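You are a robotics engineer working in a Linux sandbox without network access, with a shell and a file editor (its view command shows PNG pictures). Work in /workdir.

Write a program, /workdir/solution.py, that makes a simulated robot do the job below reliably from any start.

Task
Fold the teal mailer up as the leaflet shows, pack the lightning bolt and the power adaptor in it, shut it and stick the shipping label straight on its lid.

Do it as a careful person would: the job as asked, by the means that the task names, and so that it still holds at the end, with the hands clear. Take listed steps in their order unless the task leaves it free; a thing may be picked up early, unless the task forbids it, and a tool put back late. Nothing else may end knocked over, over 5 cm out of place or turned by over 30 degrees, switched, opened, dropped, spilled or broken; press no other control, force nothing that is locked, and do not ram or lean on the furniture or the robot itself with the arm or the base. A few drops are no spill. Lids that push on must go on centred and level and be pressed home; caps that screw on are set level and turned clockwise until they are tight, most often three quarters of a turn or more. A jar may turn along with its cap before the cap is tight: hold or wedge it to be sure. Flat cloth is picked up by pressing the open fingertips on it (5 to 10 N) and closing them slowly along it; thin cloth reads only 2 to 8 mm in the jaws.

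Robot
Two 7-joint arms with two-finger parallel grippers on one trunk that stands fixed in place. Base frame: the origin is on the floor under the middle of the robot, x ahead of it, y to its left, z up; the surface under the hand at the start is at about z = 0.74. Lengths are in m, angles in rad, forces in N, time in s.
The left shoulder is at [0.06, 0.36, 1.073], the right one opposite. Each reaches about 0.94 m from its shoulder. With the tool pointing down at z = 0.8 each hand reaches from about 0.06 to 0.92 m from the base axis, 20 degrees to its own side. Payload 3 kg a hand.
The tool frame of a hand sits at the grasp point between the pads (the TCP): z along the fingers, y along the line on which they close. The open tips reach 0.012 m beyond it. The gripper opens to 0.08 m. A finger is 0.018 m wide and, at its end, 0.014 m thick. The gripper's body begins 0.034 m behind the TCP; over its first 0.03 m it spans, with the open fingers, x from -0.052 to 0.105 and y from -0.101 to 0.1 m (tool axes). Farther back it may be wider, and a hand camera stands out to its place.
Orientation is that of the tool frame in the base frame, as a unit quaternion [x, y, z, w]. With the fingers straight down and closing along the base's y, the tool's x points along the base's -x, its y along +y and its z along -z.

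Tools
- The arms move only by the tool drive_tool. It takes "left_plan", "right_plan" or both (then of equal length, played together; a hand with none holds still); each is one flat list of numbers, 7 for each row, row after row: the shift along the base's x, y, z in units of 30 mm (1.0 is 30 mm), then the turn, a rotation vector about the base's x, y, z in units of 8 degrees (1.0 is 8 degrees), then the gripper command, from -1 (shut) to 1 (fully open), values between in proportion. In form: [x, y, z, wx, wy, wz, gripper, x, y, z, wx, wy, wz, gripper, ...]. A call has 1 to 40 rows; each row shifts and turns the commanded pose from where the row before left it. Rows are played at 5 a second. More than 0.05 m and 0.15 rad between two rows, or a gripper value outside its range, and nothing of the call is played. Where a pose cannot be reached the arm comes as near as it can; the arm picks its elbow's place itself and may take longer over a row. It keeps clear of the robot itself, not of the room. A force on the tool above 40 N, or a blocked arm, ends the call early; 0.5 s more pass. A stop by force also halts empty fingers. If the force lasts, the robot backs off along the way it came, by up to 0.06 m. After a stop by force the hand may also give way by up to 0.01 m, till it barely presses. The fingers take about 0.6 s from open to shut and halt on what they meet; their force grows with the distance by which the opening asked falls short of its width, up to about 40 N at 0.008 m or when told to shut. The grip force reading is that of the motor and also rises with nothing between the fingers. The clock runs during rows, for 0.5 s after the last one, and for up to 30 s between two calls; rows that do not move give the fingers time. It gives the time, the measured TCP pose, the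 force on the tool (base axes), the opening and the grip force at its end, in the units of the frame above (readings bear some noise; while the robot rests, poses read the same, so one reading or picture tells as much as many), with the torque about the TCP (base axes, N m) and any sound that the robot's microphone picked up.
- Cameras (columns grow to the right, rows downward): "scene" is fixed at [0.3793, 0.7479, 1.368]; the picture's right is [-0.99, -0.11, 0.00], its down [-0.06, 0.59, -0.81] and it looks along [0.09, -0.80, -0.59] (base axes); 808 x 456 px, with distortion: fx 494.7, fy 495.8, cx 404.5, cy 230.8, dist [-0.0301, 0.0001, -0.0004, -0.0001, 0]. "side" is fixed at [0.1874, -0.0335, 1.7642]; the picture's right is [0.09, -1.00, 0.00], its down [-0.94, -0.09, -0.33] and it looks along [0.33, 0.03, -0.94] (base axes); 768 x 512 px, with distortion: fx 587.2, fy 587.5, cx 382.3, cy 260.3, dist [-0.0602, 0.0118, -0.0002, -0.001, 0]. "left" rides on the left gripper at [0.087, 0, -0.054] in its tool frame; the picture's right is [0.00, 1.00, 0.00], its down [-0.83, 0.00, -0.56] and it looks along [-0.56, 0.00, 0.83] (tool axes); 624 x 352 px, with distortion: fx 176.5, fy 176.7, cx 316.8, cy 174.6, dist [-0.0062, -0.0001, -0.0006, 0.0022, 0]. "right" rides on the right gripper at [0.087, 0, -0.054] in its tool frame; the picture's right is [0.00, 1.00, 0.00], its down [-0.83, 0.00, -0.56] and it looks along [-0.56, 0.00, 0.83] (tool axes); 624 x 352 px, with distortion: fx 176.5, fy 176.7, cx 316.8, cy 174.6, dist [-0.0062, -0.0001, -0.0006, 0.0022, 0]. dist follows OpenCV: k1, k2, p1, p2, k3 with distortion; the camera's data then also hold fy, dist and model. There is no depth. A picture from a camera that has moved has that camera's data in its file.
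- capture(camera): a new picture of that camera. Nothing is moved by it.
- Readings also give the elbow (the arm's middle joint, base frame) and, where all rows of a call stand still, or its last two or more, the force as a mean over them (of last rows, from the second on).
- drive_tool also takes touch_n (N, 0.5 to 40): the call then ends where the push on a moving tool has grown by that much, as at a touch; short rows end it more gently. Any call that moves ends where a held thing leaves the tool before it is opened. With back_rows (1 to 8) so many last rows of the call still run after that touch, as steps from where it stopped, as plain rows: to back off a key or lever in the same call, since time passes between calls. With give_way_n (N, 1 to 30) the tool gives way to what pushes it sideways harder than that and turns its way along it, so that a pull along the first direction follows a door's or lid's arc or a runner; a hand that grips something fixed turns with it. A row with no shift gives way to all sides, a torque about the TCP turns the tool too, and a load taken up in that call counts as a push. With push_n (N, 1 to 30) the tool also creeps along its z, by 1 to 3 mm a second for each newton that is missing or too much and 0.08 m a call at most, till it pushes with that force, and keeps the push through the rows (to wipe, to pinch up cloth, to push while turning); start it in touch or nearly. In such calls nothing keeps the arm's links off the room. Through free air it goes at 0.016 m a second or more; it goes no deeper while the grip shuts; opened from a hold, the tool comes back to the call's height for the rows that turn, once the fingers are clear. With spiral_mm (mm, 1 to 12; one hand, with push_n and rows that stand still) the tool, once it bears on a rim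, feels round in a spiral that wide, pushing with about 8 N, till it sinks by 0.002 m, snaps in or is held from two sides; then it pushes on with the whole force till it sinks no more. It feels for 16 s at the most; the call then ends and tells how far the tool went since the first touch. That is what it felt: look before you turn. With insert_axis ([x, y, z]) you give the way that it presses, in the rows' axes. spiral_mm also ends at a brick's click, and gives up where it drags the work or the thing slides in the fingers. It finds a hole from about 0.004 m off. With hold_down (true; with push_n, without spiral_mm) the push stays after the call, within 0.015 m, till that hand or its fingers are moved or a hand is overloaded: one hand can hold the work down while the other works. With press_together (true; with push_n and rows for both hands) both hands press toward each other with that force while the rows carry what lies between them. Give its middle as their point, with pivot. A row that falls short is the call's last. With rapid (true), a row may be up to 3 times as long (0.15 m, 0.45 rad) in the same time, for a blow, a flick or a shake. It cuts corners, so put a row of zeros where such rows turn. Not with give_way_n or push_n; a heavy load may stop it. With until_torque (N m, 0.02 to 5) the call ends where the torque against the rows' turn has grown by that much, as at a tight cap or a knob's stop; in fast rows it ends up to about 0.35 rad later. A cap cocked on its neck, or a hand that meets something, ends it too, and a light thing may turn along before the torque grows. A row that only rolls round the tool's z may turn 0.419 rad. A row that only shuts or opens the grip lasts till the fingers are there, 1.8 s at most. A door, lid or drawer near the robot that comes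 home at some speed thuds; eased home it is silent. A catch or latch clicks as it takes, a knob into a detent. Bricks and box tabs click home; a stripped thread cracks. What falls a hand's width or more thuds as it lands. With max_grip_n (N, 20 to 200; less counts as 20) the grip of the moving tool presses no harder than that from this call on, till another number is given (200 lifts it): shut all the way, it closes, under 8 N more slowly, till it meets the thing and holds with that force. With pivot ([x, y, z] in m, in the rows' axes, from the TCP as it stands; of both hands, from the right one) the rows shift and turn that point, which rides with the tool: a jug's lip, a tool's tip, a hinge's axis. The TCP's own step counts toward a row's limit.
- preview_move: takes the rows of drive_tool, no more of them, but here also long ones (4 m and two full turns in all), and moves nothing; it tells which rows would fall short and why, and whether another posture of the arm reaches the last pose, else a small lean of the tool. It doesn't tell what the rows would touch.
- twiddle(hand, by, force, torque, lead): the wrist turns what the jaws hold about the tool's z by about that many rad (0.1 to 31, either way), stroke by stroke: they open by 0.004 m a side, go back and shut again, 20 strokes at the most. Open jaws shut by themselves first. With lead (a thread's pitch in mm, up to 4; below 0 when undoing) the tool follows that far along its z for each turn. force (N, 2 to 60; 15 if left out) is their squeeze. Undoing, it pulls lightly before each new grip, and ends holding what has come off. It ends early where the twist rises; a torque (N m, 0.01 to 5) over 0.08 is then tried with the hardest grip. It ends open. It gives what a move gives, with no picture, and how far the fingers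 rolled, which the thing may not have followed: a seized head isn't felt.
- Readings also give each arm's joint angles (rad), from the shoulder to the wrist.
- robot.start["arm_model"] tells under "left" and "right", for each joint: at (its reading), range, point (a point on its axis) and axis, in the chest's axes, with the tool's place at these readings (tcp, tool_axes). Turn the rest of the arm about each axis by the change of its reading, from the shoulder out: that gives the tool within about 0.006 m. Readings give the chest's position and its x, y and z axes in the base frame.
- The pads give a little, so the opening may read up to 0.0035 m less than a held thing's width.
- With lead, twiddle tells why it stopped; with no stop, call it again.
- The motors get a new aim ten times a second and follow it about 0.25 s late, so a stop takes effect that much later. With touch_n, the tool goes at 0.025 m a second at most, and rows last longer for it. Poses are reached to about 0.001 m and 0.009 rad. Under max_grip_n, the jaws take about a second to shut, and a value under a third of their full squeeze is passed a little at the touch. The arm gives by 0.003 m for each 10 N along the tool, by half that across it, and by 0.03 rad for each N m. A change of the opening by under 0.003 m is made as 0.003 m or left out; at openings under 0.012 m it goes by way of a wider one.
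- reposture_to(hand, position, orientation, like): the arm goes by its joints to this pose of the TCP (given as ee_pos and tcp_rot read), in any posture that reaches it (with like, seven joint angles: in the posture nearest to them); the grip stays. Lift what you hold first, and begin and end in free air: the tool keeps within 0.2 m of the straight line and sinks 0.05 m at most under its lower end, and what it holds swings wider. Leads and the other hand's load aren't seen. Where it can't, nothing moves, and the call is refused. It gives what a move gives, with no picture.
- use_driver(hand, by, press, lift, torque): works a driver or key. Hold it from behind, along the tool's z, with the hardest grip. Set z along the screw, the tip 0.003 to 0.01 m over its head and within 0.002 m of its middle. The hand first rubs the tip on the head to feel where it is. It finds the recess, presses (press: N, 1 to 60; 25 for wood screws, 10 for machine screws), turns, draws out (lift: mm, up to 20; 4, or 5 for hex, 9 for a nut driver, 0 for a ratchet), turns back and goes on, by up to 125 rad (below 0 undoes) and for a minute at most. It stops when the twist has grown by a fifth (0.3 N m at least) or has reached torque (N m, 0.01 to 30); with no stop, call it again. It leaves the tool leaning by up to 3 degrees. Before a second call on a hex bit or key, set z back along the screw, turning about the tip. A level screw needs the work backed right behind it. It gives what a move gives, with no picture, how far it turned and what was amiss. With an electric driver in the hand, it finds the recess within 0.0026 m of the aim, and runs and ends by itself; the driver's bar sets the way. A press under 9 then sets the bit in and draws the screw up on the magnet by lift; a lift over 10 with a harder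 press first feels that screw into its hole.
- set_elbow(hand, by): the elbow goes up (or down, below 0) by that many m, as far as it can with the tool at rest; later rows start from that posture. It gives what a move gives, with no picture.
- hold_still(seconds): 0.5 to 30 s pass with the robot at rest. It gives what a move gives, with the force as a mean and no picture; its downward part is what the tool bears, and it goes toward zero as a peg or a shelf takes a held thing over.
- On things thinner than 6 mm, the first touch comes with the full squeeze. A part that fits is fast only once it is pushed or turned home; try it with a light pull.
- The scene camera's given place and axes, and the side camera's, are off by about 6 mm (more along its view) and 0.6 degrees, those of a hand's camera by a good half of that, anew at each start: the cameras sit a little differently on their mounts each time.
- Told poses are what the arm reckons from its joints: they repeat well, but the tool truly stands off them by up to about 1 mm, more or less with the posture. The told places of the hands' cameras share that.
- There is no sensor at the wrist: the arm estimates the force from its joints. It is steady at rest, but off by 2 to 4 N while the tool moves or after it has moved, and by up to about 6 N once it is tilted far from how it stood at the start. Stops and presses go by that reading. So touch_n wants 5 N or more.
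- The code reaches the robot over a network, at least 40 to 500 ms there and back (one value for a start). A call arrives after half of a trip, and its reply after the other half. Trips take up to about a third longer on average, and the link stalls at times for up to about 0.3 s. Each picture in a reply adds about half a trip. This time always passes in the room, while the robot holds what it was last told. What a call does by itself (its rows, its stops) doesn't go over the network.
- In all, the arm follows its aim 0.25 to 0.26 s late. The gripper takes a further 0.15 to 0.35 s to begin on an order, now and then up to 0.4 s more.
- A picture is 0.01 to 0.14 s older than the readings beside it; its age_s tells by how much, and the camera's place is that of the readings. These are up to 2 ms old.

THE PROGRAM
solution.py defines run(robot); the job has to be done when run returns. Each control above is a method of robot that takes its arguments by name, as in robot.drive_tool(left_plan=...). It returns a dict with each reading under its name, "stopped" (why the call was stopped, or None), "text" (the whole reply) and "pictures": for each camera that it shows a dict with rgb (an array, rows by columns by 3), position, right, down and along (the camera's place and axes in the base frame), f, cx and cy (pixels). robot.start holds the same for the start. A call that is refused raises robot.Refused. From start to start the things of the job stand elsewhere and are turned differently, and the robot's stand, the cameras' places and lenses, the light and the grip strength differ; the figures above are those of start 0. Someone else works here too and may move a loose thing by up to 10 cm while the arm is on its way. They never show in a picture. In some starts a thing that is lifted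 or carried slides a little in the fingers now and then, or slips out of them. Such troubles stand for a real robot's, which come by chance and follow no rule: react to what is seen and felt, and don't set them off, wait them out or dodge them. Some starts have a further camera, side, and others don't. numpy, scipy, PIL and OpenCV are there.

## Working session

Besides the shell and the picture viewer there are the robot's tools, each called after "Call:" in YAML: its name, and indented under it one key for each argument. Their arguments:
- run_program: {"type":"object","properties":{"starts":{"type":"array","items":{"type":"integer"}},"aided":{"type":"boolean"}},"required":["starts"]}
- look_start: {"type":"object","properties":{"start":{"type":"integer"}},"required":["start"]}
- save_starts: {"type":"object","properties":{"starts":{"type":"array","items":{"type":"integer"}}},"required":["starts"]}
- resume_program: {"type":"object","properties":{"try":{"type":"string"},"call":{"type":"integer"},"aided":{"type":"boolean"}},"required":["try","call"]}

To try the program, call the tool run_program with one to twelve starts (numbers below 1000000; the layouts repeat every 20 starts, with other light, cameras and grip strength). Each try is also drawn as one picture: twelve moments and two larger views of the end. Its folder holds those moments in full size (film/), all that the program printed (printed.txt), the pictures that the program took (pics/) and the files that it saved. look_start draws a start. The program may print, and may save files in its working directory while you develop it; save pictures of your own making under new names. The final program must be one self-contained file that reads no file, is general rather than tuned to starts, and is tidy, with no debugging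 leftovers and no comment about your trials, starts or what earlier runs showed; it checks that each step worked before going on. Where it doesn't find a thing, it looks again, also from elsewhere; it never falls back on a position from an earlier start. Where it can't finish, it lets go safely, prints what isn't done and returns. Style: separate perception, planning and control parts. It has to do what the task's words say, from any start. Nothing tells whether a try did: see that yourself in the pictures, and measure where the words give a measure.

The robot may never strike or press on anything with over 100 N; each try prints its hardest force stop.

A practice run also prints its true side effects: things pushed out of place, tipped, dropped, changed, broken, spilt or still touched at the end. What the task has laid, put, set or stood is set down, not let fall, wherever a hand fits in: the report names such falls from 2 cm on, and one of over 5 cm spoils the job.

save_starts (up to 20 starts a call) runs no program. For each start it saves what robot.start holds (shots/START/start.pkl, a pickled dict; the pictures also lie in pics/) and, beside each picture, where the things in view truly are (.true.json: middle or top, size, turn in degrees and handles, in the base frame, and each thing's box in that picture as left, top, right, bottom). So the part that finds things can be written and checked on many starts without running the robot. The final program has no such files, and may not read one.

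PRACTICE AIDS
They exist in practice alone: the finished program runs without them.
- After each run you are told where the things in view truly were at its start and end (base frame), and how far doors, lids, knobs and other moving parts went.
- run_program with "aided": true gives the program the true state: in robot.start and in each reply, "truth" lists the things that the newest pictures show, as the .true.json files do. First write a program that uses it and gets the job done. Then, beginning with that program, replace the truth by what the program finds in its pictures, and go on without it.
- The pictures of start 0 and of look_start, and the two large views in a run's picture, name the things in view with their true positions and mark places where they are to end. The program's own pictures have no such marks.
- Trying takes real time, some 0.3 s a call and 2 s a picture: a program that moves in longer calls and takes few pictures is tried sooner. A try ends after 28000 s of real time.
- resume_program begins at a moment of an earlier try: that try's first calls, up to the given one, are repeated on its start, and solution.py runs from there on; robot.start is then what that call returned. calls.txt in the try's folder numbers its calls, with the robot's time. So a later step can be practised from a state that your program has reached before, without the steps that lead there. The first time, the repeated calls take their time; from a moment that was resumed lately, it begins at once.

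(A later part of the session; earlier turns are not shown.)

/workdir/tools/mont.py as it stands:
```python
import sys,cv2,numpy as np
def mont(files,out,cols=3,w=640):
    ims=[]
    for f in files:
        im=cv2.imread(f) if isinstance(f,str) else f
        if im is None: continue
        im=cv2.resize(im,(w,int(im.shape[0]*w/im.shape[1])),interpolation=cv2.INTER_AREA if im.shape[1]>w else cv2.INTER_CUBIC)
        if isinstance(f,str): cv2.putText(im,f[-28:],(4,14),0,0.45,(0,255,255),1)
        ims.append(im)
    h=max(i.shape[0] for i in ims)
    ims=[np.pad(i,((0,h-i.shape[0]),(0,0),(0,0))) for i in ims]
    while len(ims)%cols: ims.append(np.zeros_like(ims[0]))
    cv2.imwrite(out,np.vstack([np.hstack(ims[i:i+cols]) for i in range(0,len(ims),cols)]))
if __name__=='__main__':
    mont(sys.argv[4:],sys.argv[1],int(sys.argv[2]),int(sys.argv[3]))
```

View /workdir/view/m.png

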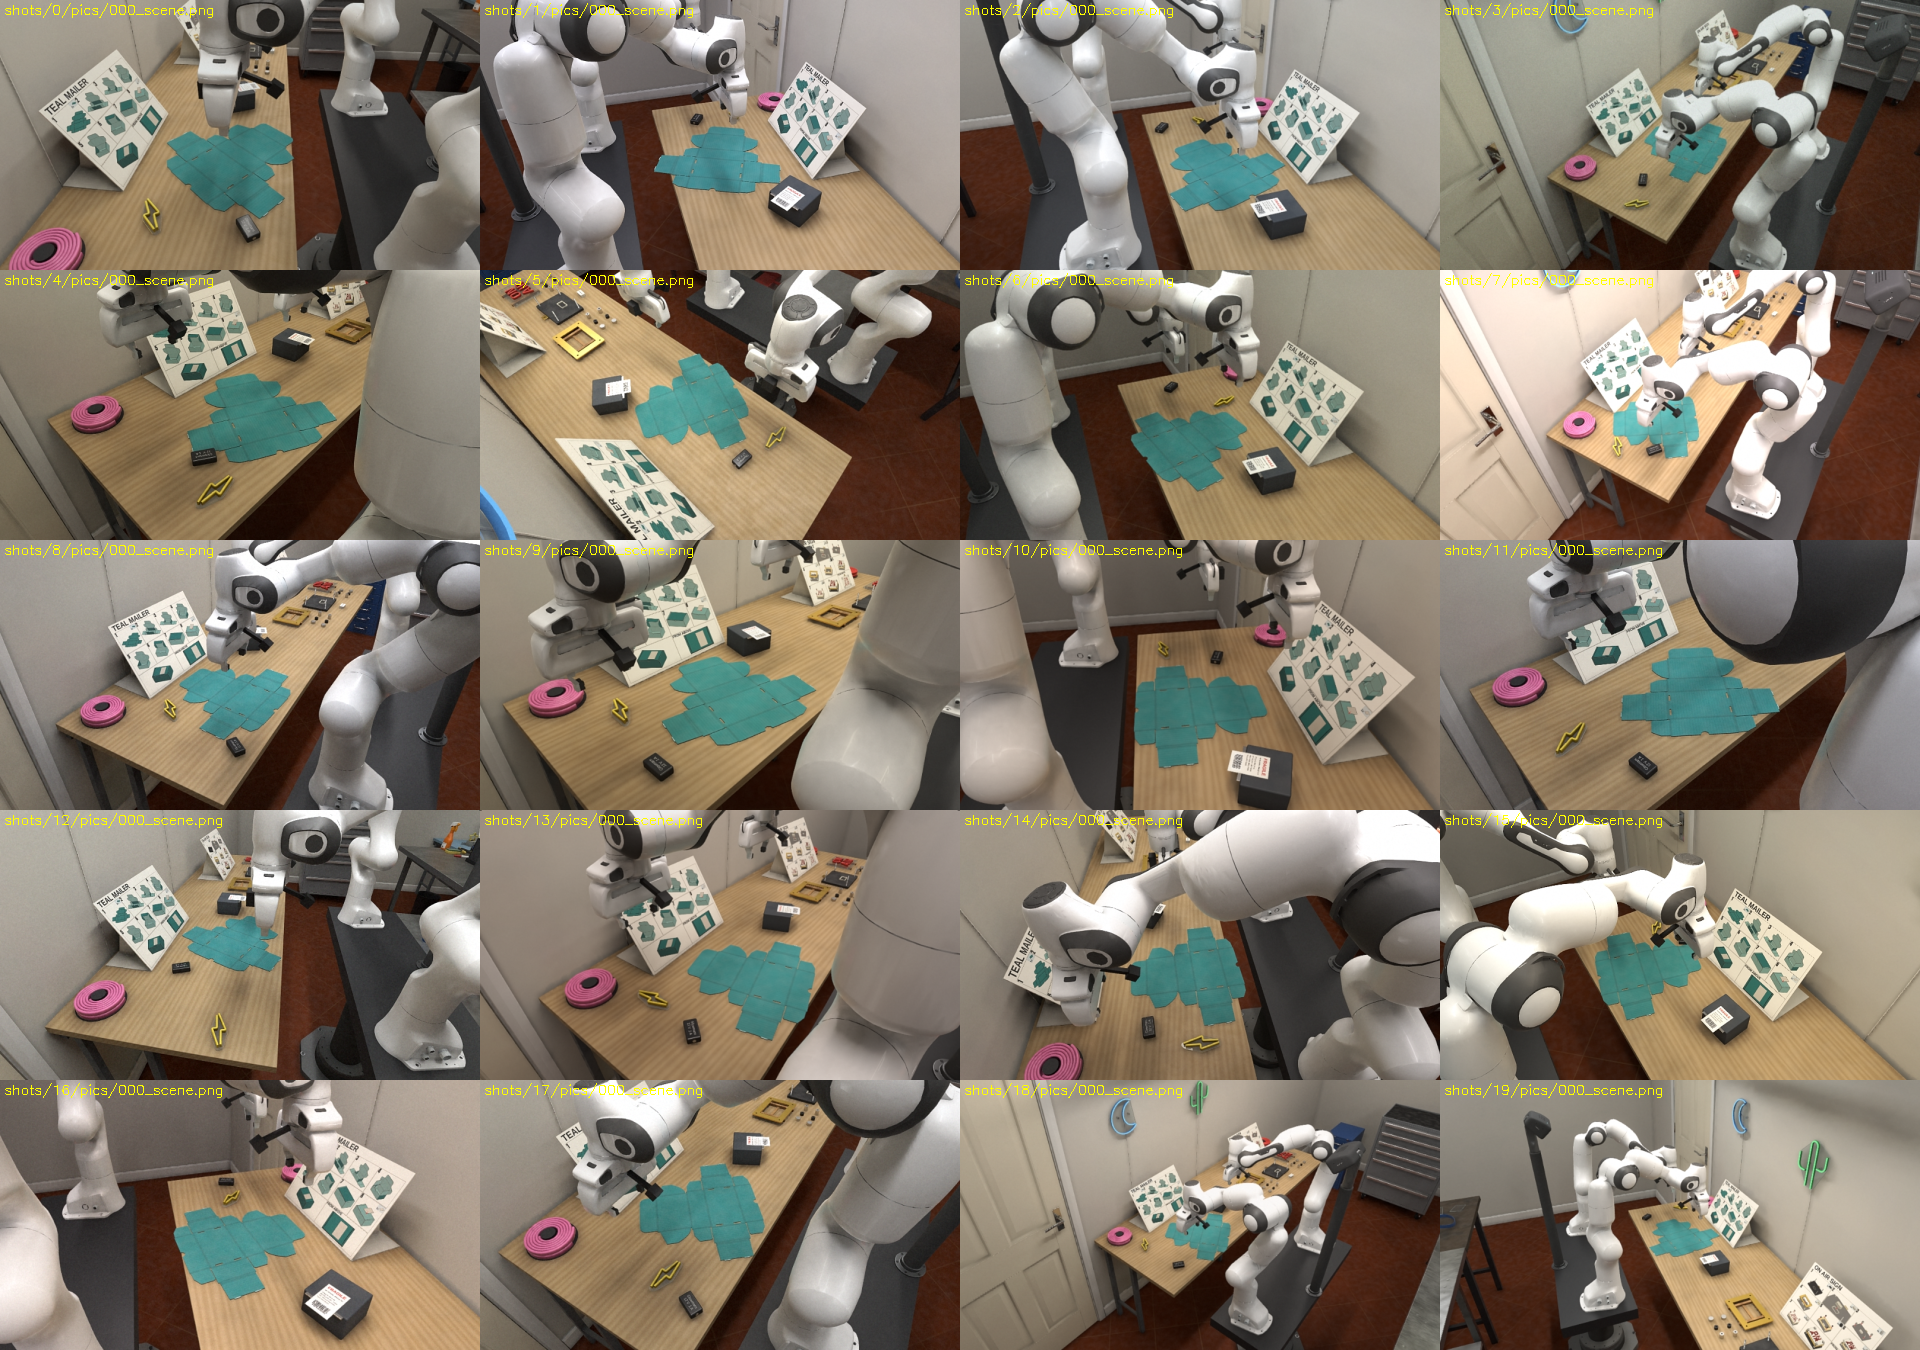

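```bash
cd /workdir; cat > tools/geom.py <<'E'
import json,glob,pickle,os
import numpy as np
from collections import defaultdict
acc=defaultdict(list)
for s in range(20):
    th={}
    for f in glob.glob(f'shots/{s}/pics/*.true.json'):
        for t in json.load(open(f))['things']: th[t['name']]=t
    m=th['teal mailer']; c=np.array(m['centre']); a=np.radians(m['yaw'])
    R=np.array([[np.cos(a),-np.sin(a),0],[np.sin(a),np.cos(a),0],[0,0,1]])
    for n,t in th.items():
        if 'moves' in t:
            acc[n,'centre'].append(R.T@(np.array(t['centre'])-c))
            acc[n,'pivot'].append(R.T@(np.array(t['pivot'])-c))
            acc[n,'axis'].append(R.T@(np.array(t['axis'])))
            acc[n,'so'].append(t['shut_open']+[t['now']])
            for h in t.get('handles',[]): acc[n,'handle'].append(R.T@(np.array(h)-c))
        elif 'top' in t: acc[n,'top'].append(R.T@(np.array(t['top'])-c))
for k in sorted(acc): print(k,len(acc[k]),np.round(np.mean(acc[k],0)*(1000 if k[1] not in('axis','so') else 1),1))
E
python3 tools/geom.py
python3 tools/mont.py view/m.png 4 480 $(for i in $(seq 0 19); do echo shots/$i/pics/000_side.png; done)
```

```text
('teal mailer back wall', 'axis') 12 [ 1. -0.  0.]
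('teal mailer back wall', 'centre') 12 [ 0.1 88.2  0. ]
('teal mailer back wall', 'pivot') 12 [-0.1 56.4  0. ]
('teal mailer back wall', 'so') 12 [90.  0.  0.]
('teal mailer front wall', 'axis') 8 [-1. -0.  0.]
('teal mailer front wall', 'centre') 8 [  0.2 -87.7   0. ]
('teal mailer front wall', 'pivot') 8 [  0.1 -56.3   0. ]
('teal mailer front wall', 'so') 8 [90.  0.  0.]
('teal mailer inside', 'top') 20 [0.1 4.  2. ]
('teal mailer left back ear', 'axis') 13 [0. 1. 0.]
('teal mailer left back ear', 'centre') 13 [-114.7   87.     0. ]
('teal mailer left back ear', 'handle') 13 [-134.1   83.3    0. ]
('teal mailer left back ear', 'pivot') 13 [-89.6  89.1   0. ]
('teal mailer left back ear', 'so') 13 [90.  0.  0.]
('teal mailer left front ear', 'axis') 9 [-0.  1.  0.]
('teal mailer left front ear', 'centre') 9 [-114.9  -86.7    0. ]
('teal mailer left front ear', 'handle') 9 [-134.2  -82.8    0. ]
('teal mailer left front ear', 'pivot') 9 [-89.9 -88.9   0. ]
('teal mailer left front ear', 'so') 9 [90.  0.  0.]
('teal mailer left inner wall', 'axis') 13 [0. 1. 0.]
('teal mailer left inner wall', 'centre') 13 [-194.1    0.2    0. ]
('teal mailer left inner wall', 'handle') 13 [-2.174e+02  2.000e-01  0.000e+00]
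('teal mailer left inner wall', 'pivot') 13 [-163.    0.    0.]
('teal mailer left inner wall', 'so') 13 [90.  0.  0.]
('teal mailer left lid wing', 'axis') 14 [0. 1. 0.]
('teal mailer left lid wing', 'centre') 14 [-104.8  174.9    0. ]
('teal mailer left lid wing', 'handle') 14 [-127.6  186.4    0. ]
('teal mailer left lid wing', 'pivot') 14 [-81.6 173.1   0. ]
('teal mailer left lid wing', 'so') 14 [90.  0.  0.]
('teal mailer left outer wall', 'axis') 13 [0. 1. 0.]
('teal mailer left outer wall', 'centre') 13 [-125.     0.2    0. ]
('teal mailer left outer wall', 'pivot') 13 [-93.3   0.1   0. ]
('teal mailer left outer wall', 'so') 13 [90.  0.  0.]
('teal mailer left wall top', 'axis') 13 [0. 1. 0.]
('teal mailer left wall top', 'centre') 13 [-159.7    0.3    0. ]
('teal mailer left wall top', 'pivot') 13 [-1.563e+02  1.000e-01  0.000e+00]
('teal mailer left wall top', 'so') 13 [90.  0.  0.]
('teal mailer lid', 'axis') 11 [ 1. -0.  0.]
('teal mailer lid', 'centre') 11 [  0.2 174.6   0. ]
('teal mailer lid', 'pivot') 11 [-1.000e-01  1.195e+02  0.000e+00]
('teal mailer lid', 'so') 11 [90.  0.  0.]
('teal mailer right back ear', 'axis') 15 [-0. -1.  0.]
('teal mailer right back ear', 'centre') 15 [115.1  86.7   0. ]
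('teal mailer right back ear', 'handle') 15 [134.5  82.6   0. ]
('teal mailer right back ear', 'pivot') 15 [90.  88.8  0. ]
('teal mailer right back ear', 'so') 15 [90.  0.  0.]
('teal mailer right front ear', 'axis') 10 [-0. -1.  0.]
('teal mailer right front ear', 'centre') 10 [114.6 -86.7   0. ]
('teal mailer right front ear', 'handle') 10 [134.2 -83.    0. ]
('teal mailer right front ear', 'pivot') 10 [ 89.8 -88.8   0. ]
('teal mailer right front ear', 'so') 10 [90.  0.  0.]
('teal mailer right inner wall', 'axis') 14 [-0. -1.  0.]
('teal mailer right inner wall', 'centre') 14 [ 1.94e+02 -1.00e-01  0.00e+00]
('teal mailer right inner wall', 'handle') 14 [ 2.176e+02 -2.000e-01  0.000e+00]
('teal mailer right inner wall', 'pivot') 14 [163.1   0.    0. ]
('teal mailer right inner wall', 'so') 14 [90.  0.  0.]
('teal mailer right lid wing', 'axis') 14 [ 0. -1.  0.]
('teal mailer right lid wing', 'centre') 14 [105.5 174.7   0. ]
('teal mailer right lid wing', 'handle') 14 [128.1 186.    0. ]
('teal mailer right lid wing', 'pivot') 14 [ 82.1 172.7   0. ]
('teal mailer right lid wing', 'so') 14 [90.  0.  0.]
('teal mailer right outer wall', 'axis') 15 [-0. -1.  0.]
('teal mailer right outer wall', 'centre') 15 [125.1  -0.    0. ]
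('teal mailer right outer wall', 'pivot') 15 [93.3 -0.   0. ]
('teal mailer right outer wall', 'so') 15 [90.  0.  0.]
('teal mailer right wall top', 'axis') 15 [-0. -1.  0.]
('teal mailer right wall top', 'centre') 15 [ 1.599e+02 -1.000e-01  0.000e+00]
('teal mailer right wall top', 'pivot') 15 [156.3  -0.2   0. ]
('teal mailer right wall top', 'so') 15 [90.  0.  0.]
('teal mailer tuck flap', 'axis') 10 [ 1. -0.  0.]
('teal mailer tuck flap', 'centre') 10 [  0.3 257.3   0. ]
('teal mailer tuck flap', 'handle') 10 [  0.3 277.3   0. ]
('teal mailer tuck flap', 'pivot') 10 [  0.4 229.1   0. ]
('teal mailer tuck flap', 'so') 10 [90.  0.  0.]
```

View /workdir/view/m.png

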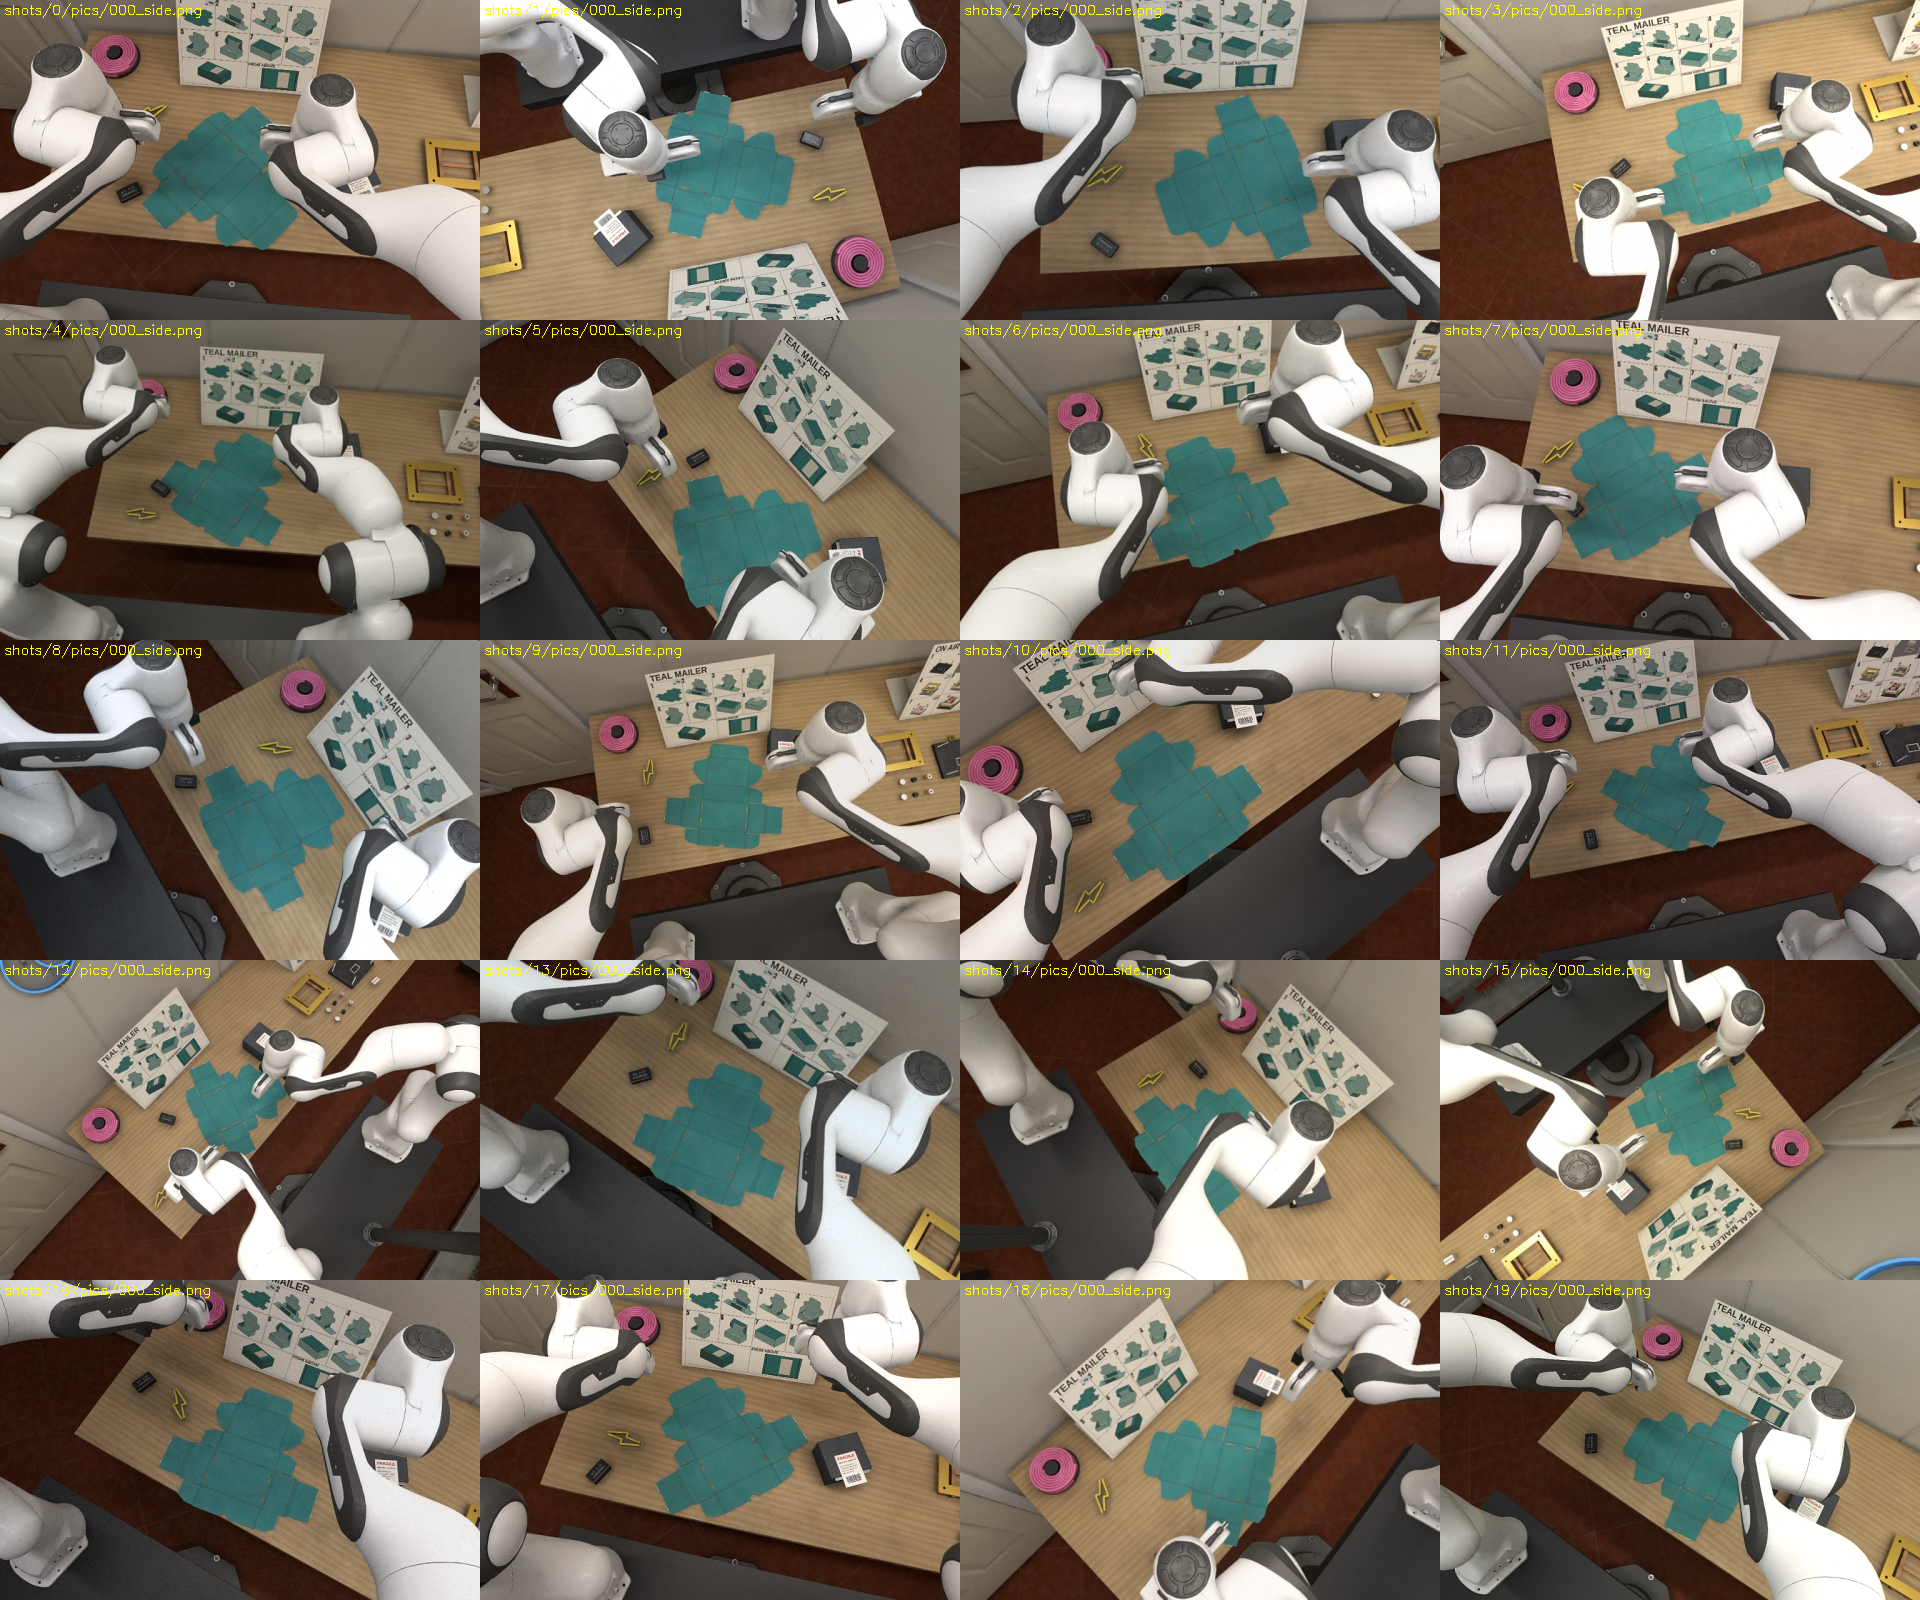

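```bash
cd /workdir; python3 -c "
import cv2
im=cv2.imread('shots/17/pics/000_side.png'); 
im2=cv2.imread('shots/9/pics/000_side.png')
a=cv2.resize(im2[10:180,260:490],None,fx=6,fy=6,interpolation=cv2.INTER_LANCZOS4)
cv2.imwrite('view/a.png',a)
"
```

```text
(no output)
```

View /workdir/view/a.png

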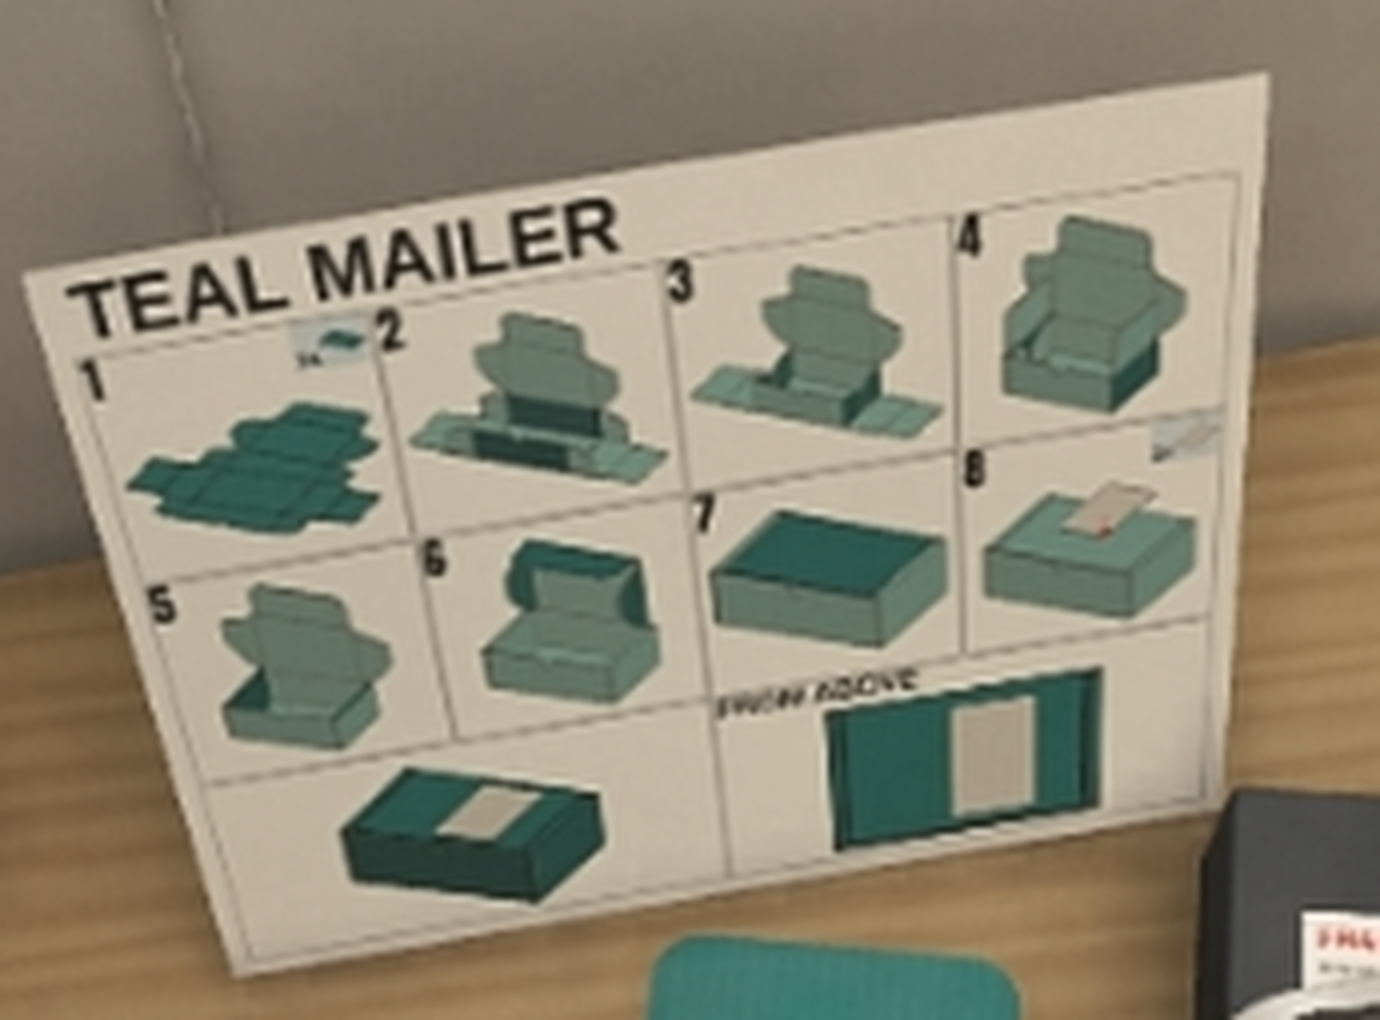

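```bash
cd /workdir; mkdir -p src; cat > src/base0.py <<'E'
import time, pickle
import numpy as np, cv2
from scipy.spatial.transform import Rotation as Rot, Slerp
np.set_printoptions(precision=4,suppress=True,linewidth=200)
def unit(v):
    v=np.asarray(v,float); return v/np.linalg.norm(v)
def frame(z,y):
    z=unit(z); y=np.asarray(y,float); y=unit(y-z*(y@z)); return np.column_stack([np.cross(y,z),y,z])
DOWN=frame([0,0,-1],[0,1,0])
def rot(axis,deg): return Rot.from_rotvec(unit(axis)*np.radians(deg)).as_matrix()
class Bot:
    def __init__(s,robot):
        s.r=robot; s.last=robot.start; s.grip={h:robot.start[h+'_grip_width']/0.04-1 for h in('left','right')}
        s.grip={h:float(np.clip(g,-1,1)) for h,g in s.grip.items()}
    def pose(s,h):
        return np.array(s.last[h+'_ee_pos']),Rot.from_quat(s.last[h+'_tcp_rot']).as_matrix()
    def rows(s,h,pts,step=0.04,turn=0.12):
        p,R=s.pose(h); g=s.grip[h]; out=[]
        for pt in pts:
            q,Q=pt[0],pt[1]
            if len(pt)>2 and pt[2] is not None: g=pt[2]/0.04-1
            d=np.array(q)-p; w=Rot.from_matrix(Q@R.T).as_rotvec()
            n=max(1,int(np.ceil(max(np.linalg.norm(d)/step,np.linalg.norm(w)/turn))))
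            out+= [list(d/n/0.03)+list(w/n/np.radians(8))+[g]]*n
            p,R=np.array(q),Q
        s.grip[h]=g
        return out
    def go(s,h,pts,step=0.04,turn=0.12,**kw):
        rows=s.rows(h,pts,step,turn)
        for i in range(0,len(rows),40):
            s.last=s.r.drive_tool(**{h+'_plan':[float(x) for r in rows[i:i+40] for x in r]},**kw)
            if s.last['stopped']: print('STOP',s.last['stopped']); break
        return s.last
E
cat > src/e1.py <<'E'
def run(robot):
    b=Bot(robot)
    print(dir(robot))
    print(robot.start.get('truth'))
    R=rot([0,1,0],-28)@DOWN
    r=b.go('right',[([0.60,-0.063,0.98],R,0.08)])
    print(r['text']); print(r.keys(), r['pictures'].keys())
    r=robot.capture(camera='right'); print(r['text'])
    for y in (0.05,-0.063,-0.17):
        for x,z in((0.745,1.0),(0.69,0.92),(0.65,0.86)):
            b.go('right',[([x-0.02,y,z],R,0.08)])
            robot.capture(camera='right')
    b.go('right',[([0.5,-0.1,1.0],DOWN,0.08)])
    for x,y in((0.33,0.0),(0.33,-0.15),(0.5,-0.1),(0.5,0.0)):
        b.go('right',[([x,y,0.83],rot([0,1,0],30)@DOWN,0.08)])
        robot.capture(camera='right')
    b.go('right',[([0.4,-0.1,1.0],DOWN,0.08)])
    b.go('right',[([0.45,-0.3,0.9],DOWN,0.08)])
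    robot.capture(camera='right')
    b.go('right',[([0.36,-0.26,0.83],rot([0,1,0],-50)@DOWN,0.08)])
    robot.capture(camera='right')
    r=robot.capture(camera='scene')
    r=robot.preview_move(right_plan=[0,0,10,0,0,0,1,20,0,0,0,0,0,1]); print(r)
E
cat src/base0.py src/e1.py > solution.py
```

```text
(no output)
```

Call:
run_program:
  starts: [10]
  aided: true

```text
start 10: the program ran to its end; ended at 32 s after 36 calls; force stops 0; side effects: none; picture: runs/002_start10/film.png
truly, at the start (base frame, m): teal mailer middle [0.324, 0.005, 0.741], turned -91.0 degrees; lightning bolt middle [0.31, 0.346, 0.748], turned -87.0 degrees; teal mailer inside top [0.328, 0.005, 0.743], turned -91.0 degrees; power adaptor middle [0.51, 0.253, 0.751], turned -113.0 degrees; shipping label middle [0.478, -0.296, 0.815], turned -114.0 degrees; mailer leaflet middle [0.776, -0.063, 0.873], turned -89.0 degrees; teal mailer left inner wall middle [0.328, 0.2, 0.741], turned to 0.0 degrees (shut 90.0, open 0.0); teal mailer right lid wing middle [0.497, -0.103, 0.741], turned to 0.0 degrees (shut 90.0, open 0.0); teal mailer left lid wing middle [0.501, 0.107, 0.741], turned to 0.0 degrees (shut 90.0, open 0.0); teal mailer left back ear middle [0.413, 0.119, 0.741], turned to 0.0 degrees (shut 90.0, open 0.0); teal mailer tuck flap middle [0.581, 0.0, 0.741], turned to -0.0 degrees (shut 90.0, open 0.0); teal mailer left wall top middle [0.327, 0.165, 0.741], turned to 0.0 degrees (shut 90.0, open 0.0); teal mailer lid middle [0.498, 0.002, 0.741], turned to -0.0 degrees (shut 90.0, open 0.0); label feeder middle [0.512, -0.311, 0.777], turned -114.0 degrees; teal mailer left outer wall middle [0.327, 0.13, 0.741], turned to -0.0 degrees (shut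 90.0, open 0.0); teal mailer right back ear middle [0.408, -0.111, 0.741], turned to 0.0 degrees (shut 90.0, open 0.0)
truly, at the end (base frame, m): teal mailer middle [0.324, 0.005, 0.741], turned -91.0 degrees; lightning bolt middle [0.31, 0.346, 0.748], turned -87.0 degrees; teal mailer inside top [0.328, 0.005, 0.743], turned -91.0 degrees; power adaptor middle [0.51, 0.253, 0.751], turned -113.0 degrees; shipping label middle [0.478, -0.296, 0.815], turned -114.0 degrees; teal mailer right inner wall middle [0.32, -0.189, 0.741], turned to 0.0 degrees (shut 90.0, open 0.0); teal mailer right wall top middle [0.321, -0.154, 0.741], turned to 0.0 degrees (shut 90.0, open 0.0); teal mailer right outer wall middle [0.321, -0.119, 0.741], turned to -0.0 degrees (shut 90.0, open 0.0); label feeder middle [0.512, -0.311, 0.777], turned -114.0 degrees; teal mailer right back ear middle [0.408, -0.111, 0.741], turned to 0.0 degrees (shut 90.0, open 0.0); teal mailer right front ear middle [0.235, -0.108, 0.741], turned to -0.0 degrees (shut 90.0, open 0.0); teal mailer right lid wing middle [0.497, -0.103, 0.741], turned to 0.0 degrees (shut 90.0, open 0.0); teal mailer back wall middle [0.412, 0.004, 0.741], turned to -0.0 degrees (shut 90.0, open 0.0); teal mailer front wall middle [0.236, 0.007, 0.741], turned to 0.0 degrees (shut 90.0, open 0.0); teal mailer lid middle [0.498, 0.002, 0.741], turned to -0.0 degrees (shut 90.0, open 0.0); teal mailer left inner wall middle [0.328, 0.2, 0.741], turned to 0.0 degrees (shut 90.0, open 0.0)
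truly, parts that move: teal mailer left inner wall turns from 90 (shut) to 0 (open) degrees: 0 at the start, 0 to 0 on the way, 0 at the end; teal mailer right lid wing turns from 90 (shut) to 0 (open) degrees: 0 at the start, 0 to 0 on the way, 0 at the end; teal mailer left lid wing turns from 90 (shut) to 0 (open) degrees: 0 at the start, 0 to 0 on the way, 0 at the end; teal mailer left back ear turns from 90 (shut) to 0 (open) degrees: 0 at the start, 0 to 0 on the way, 0 at the end; teal mailer tuck flap turns from 90 (shut) to 0 (open) degrees: -0 at the start, -0 to -0 on the way, -0 at the end; teal mailer left wall top turns from 90 (shut) to 0 (open) degrees: 0 at the start, 0 to 0 on the way, 0 at the end; teal mailer lid turns from 90 (shut) to 0 (open) degrees: -0 at the start, -0 to -0 on the way, -0 at the end; teal mailer left outer wall turns from 90 (shut) to 0 (open) degrees: -0 at the start, -0 to -0 on the way, -0 at the end
r adaptor', 'centre': [0.51, 0.253, 0.751], 'size': [0.066, 0.038, 0.022], 'yaw': -113.0, 'tilt': 0, 'foot_top_z': [0.74, 0.762]}, {'name': 'shipping label', 'centre': [0.478, -0.296, 0.815], 'size': [0.06, 0.09, 0.0], 'yaw': -114.0, 'tilt': 0, 'foot_top_z': [0.814, 0.816]}, {'name': 'teal mailer right inner wall', 'centre': [0.32, -0.189, 0.741], 'handles': [[0.319, -0.212, 0.741]], 'moves': 'turns', 'axis': [-1.0, 0.02, 0.0], 'pivot': [0.321, -0.158, 0.741], 'now': 0.0, 'shut_open': [90.0, 0.0]}, {'name': 'teal mailer right wall top', 'centre': [0.321, -0.154, 0.741], 'moves': 'turns', 'axis': [-1.0, 0.02, 0.0], 'pivot': [0.321, -0.151, 0.741], 'now': 0.0, 'shut_open': [90.0, 0.0]}, {'name': 'teal mailer right outer wall', 'centre': [0.321, -0.119, 0.741], 'moves': 'turns', 'axis': [-1.0, 0.02, 0.0], 'pivot': [0.322, -0.088,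 0.741], 'now': -0.0, 'shut_open': [90.0, 0.0]}, {'name': 'label feeder', 'centre': [0.512, -0.311, 0.777], 'size': [0.12, 0.118, 0.075], 'yaw': -114.0, 'tilt': 0, 'foot_top_z': [0.74, 0.815]}, {'name': 'teal mailer right back ear', 'centre': [0.408, -0.111, 0.741], 'handles': [[0.404, -0.131, 0.741]], 'moves': 'turns', 'axis': [-1.0, 0.02, 0.0], 'pivot': [0.411, -0.086, 0.741], 'now': 0.0, 'shut_open': [90.0, 0.0]}, {'name': 'teal mailer right front ear', 'centre': [0.235, -0.108, 0.741], 'handles': [[0.238, -0.127, 0.741]], 'moves': 'turns', 'axis': [-1.0, 0.02, 0.0], 'pivot': [0.233, -0.083, 0.741], 'now': -0.0, 'shut_open': [90.0, 0.0]}, {'name': 'teal mailer right lid wing', 'centre': [0.497, -0.103, 0.741], 'handles': [[0.507, -0.126, 0.741]], 'moves': 'turns', 'axis': [-1.0, 0.02, 0.0], 'pivot': [0.495, -0.08, 0.741], 'now': 0.0, 'shut_open': [90.0, 0.0]}, {'name': 'teal mailer back wall', 'centre': [0.412, 0.004, 0.741], 'moves': 'turns', 'axis': [-0.02, -1.0, 0.0], 'pivot': [0.38, 0.004, 0.741], 'now': -0.0, 'shut_open': [90.0, 0.0]}, {'name': 'teal mailer front wall', 'centre': [0.236, 0.007, 0.741], 'moves': 'turns', 'axis': [0.02, 1.0, 0.0], 'pivot': [0.267, 0.007, 0.741], 'now': 0.0, 'shut_open': [90.0, 0.0]}, {'name': 'teal mailer lid', 'centre': [0.498, 0.002, 0.741], 'moves': 'turns', 'axis': [-0.02, -1.0, 0.0], 'pivot': [0.443, 0.003, 0.741], 'now': -0.0, 'shut_open': [90.0, 0.0]}, {'name': 'teal mailer left inner wall', 'centre': [0.328, 0.2, 0.741], 'handles': [[0.328, 0.223, 0.741]], 'moves': 'turns', 'axis': [1.0, -0.02, 0.0], 'pivot': [0.327, 0.169, 0.741], 'now': 0.0, 'shut_open': [90.0, 0.0]}], 'pictures': {}}
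```

```bash
cd /workdir; ls runs runs/002_start10 runs/002_start10/*; cut -c1-600 runs/002_start10/printed.txt; cat runs/002_start10/calls.txt | cut -c1-200
```

```text
runs/002_start10/calls.txt
runs/002_start10/film.png
runs/002_start10/printed.txt
runs/002_start10/solution.py

runs:
002_start10

runs/002_start10:
calls.txt
film
film.png
pics
printed.txt
solution.py

runs/002_start10/film:
00_0s.png
01_5s.png
02_5s.png
03_11s.png
04_17s.png
05_17s.png
06_23s.png
07_23s.png
08_32s.png
09_32s.png
10_32s.png
11_32s.png

runs/002_start10/pics:
000_left.json
000_left.png
000_right.json
000_right.png
000_scene.json
000_scene.png
000_side.json
000_side.png
002_right.json
002_right.png
004_right.json
004_right.png
007_right.json
007_right.png
009_right.json
009_right.png
011_right.json
011_right.png
013_right.json
013_right.png
016_right.json
016_right.png
018_right.json
018_right.png
020_right.json
020_right.png
022_right.json
022_right.png
026_right.json
026_right.png
028_right.json
028_right.png
031_right.json
031_right.png
033_right.json
033_right.png
036_right.json
036_right.png
039_right.json
039_right.png
040_scene.json
040_scene.png
['Refused', '__class__', '__delattr__', '__dict__', '__dir__', '__doc__', '__eq__', '__firstlineno__', '__format__', '__ge__', '__getattr__', '__getattribute__', '__getstate__', '__gt__', '__hash__', '__init__', '__init_subclass__', '__le__', '__lt__', '__module__', '__ne__', '__new__', '__reduce__', '__reduce_ex__', '__repr__', '__setattr__', '__sizeof__', '__static_attributes__', '__str__', '__subclasshook__', '__weakref__', '_answer', '_n', 'start']
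[{'name': 'teal mailer', 'centre': [0.324, 0.005, 0.741], 'size': [0.186, 0.113, 0.003], 'yaw': -91.0, 'tilt': 0, 'foot_top_z': [0.74, 0.743]}, {'name': 'lightning bolt', 'centre': [0.31, 0.346, 0.748], 'size': [0.12, 0.05, 0.017], 'yaw': -87.0, 'tilt': 0, 'foot_top_z': [0.74, 0.757]}, {'name': 'teal mailer inside', 'top': [0.328, 0.005, 0.743], 'size': [0.142, 0.086], 'yaw': -91.0}, {'name': 'power adaptor', 'centre': [0.51, 0.253, 0.751], 'size': [0.066, 0.038, 0.022], 'yaw': -113.0, 'tilt': 0, 'foot_top_z': [0.74, 0.762]}, {'name': 'shipping label', 'centre': [0.478, -0.296, 0.815], 'size':
clock: 1.6
left_ee_pos: [0.4828, 0.3094, 0.9934]
left_tcp_rot: [0.0, 1.0, 0.0, 0.0]
left_contact_force: [-0.5, 0.1, 0.5]
left_moment: [-0.12, 0.0, 0.17]
left_grip_width: 0.0801
left_grip_force: 0.1
left_joint angles: [0.042, -0.258, 0.077, 2.573, 0.026, 0.827, 0.099]
left_elbow: [0.0591, 0.3539, 1.4001]
right_ee_pos: [0.6, -0.0631, 0.9803]
right_tcp_rot: [-0.001, 0.97, -0.001, 0.242]
right_contact_force: [-1.7, -3.1, 2.1]
right_moment: [0.39, -0.14, 0.15]
right_grip_width: 0.0801
right_grip_force: 0.1
right_joint angles: [0.496, 0.187, 0.003, 2.208, -0.651, 0.386, 1.061]
right_elbow: [0.183, -0.293, 1.368]
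right joints allow a turn about the tool's z of: [1.047, -4.887]
chest position: [-0.0002, -0.0003, 1.0731]
chest axes: [[1.0, 0.0, 0.0001], [0.0, 1.0, 0.0002], [-0.0001, -0.0002, 1.0]]
dict_keys(['stopped', 'text', 'clock', 'left_ee_pos', 'left_tcp_rot', 'left_contact_force', 'left_moment', 'left_grip_width', 'left_grip_force', 'left_joint angles', 'left_elbow', 'right_ee_pos', 'right_tcp_rot', 'right_contact_force', 'right_moment', 'right_grip_width', 'right_grip_force', 'right_joint angles', 'right_elbow', "right joints allow a turn about the tool's z of", 'chest position', 'chest axes', 'truth', 'pictures']) dict_keys([])
taken
{'stopped': None, 'text': "right hand would fall short: row 1, 2 (row 1: the arm would meet the robot's body; short by 0.278 m and 0.0 rad; another posture of the arm reaches the last pose)", 'right hand would fall short': "row 1, 2 (row 1: the arm would meet the robot's body; short by 0.278 m and 0.0 rad; another posture of the arm reaches the last pose)", 'truth': [{'name': 'teal mailer', 'centre': [0.324, 0.005, 0.741], 'size': [0.186, 0.113, 0.003], 'yaw': -91.0, 'tilt': 0, 'foot_top_z': [0.74, 0.743]}, {'name': 'lightning bolt', 'centre': [0.31, 0.346, 0.748], 'size': [0.12, 0.05, 0.017],
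1 1.6 s drive_tool
2 1.6 s capture
3 3.9 s drive_tool
4 4.0 s capture
5 5.3 s drive_tool
6 5.3 s capture
7 6.5 s drive_tool
8 6.5 s capture
9 9.0 s drive_tool
10 9.1 s capture
11 10.2 s drive_tool
12 10.3 s capture
13 11.2 s drive_tool
14 11.3 s capture
15 13.2 s drive_tool
16 13.3 s capture
17 14.4 s drive_tool
18 14.5 s capture
19 15.4 s drive_tool
20 15.5 s capture
21 17.3 s drive_tool
22 19.4 s drive_tool
23 19.4 s capture
24 21.0 s drive_tool
25 21.0 s capture
26 22.6 s drive_tool
27 22.6 s capture
28 23.8 s drive_tool
29 23.8 s capture
30 25.6 s drive_tool
31 27.4 s drive_tool
32 27.4 s capture
33 32.0 s drive_tool
34 32.1 s capture
35 32.2 s capture
36 32.2 s preview_move
```

View /workdir/runs/002_start10/film.png

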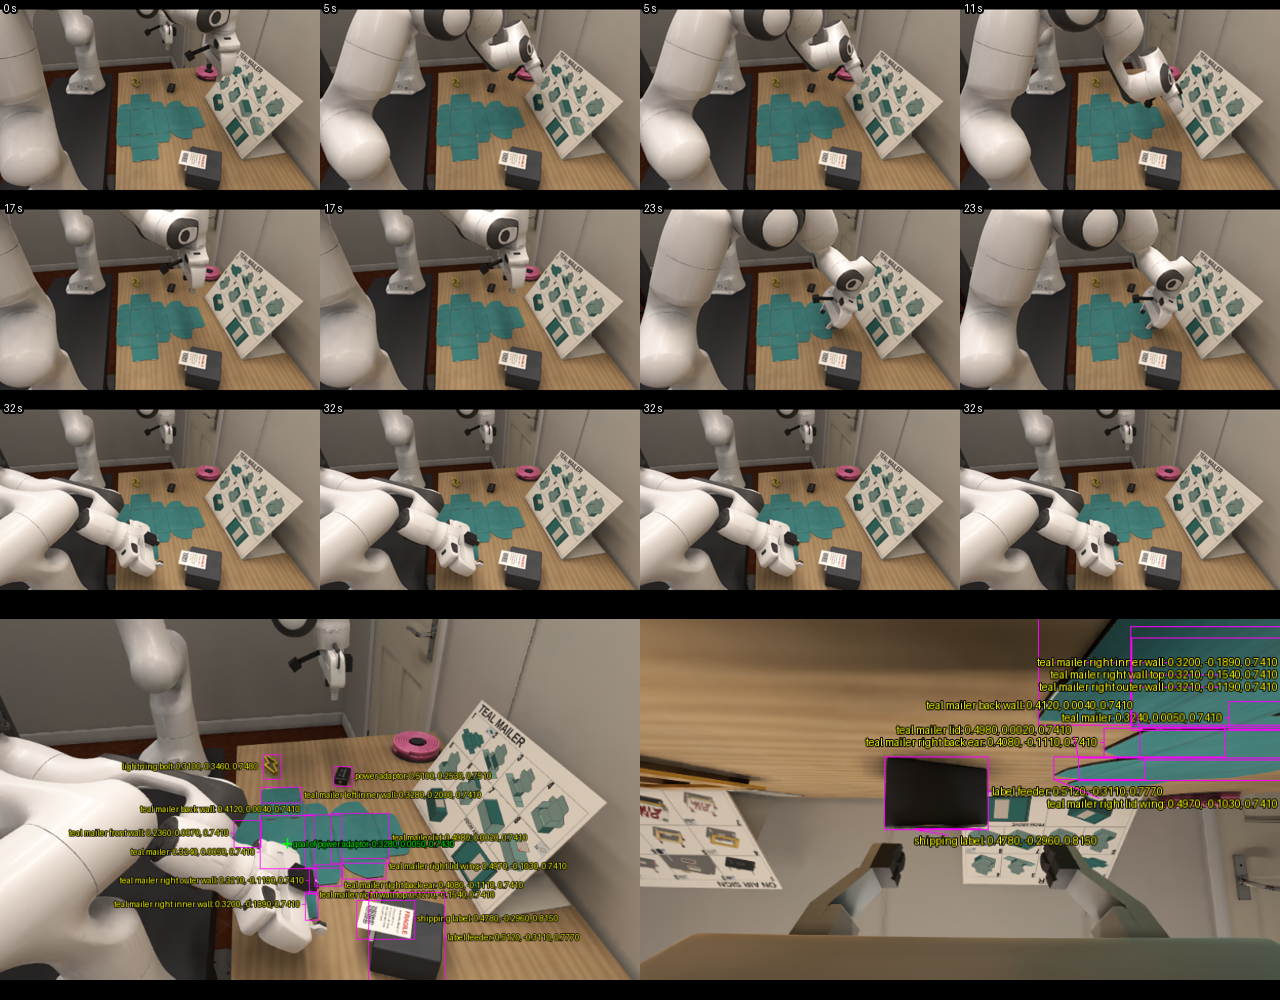

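```bash
cd /workdir; python3 -c "
import cv2,sys
sys.path.insert(0,'tools')
from mont import mont
d='runs/002_start10/pics/'
ims=[cv2.imread(d+f'{i:03d}_right.png')[::-1,::-1][90:330,140:480].copy() for i in (2,4,7,9,11,13,16,18,20,22)]
mont(ims,'view/m.png',3,660)
ims=[cv2.imread(d+f'{i:03d}_right.png')[::-1,::-1].copy() for i in (26,28,31,33,36,39)]
mont(ims,'view/a.png',2,950)
"
```

```text
(no output)
```

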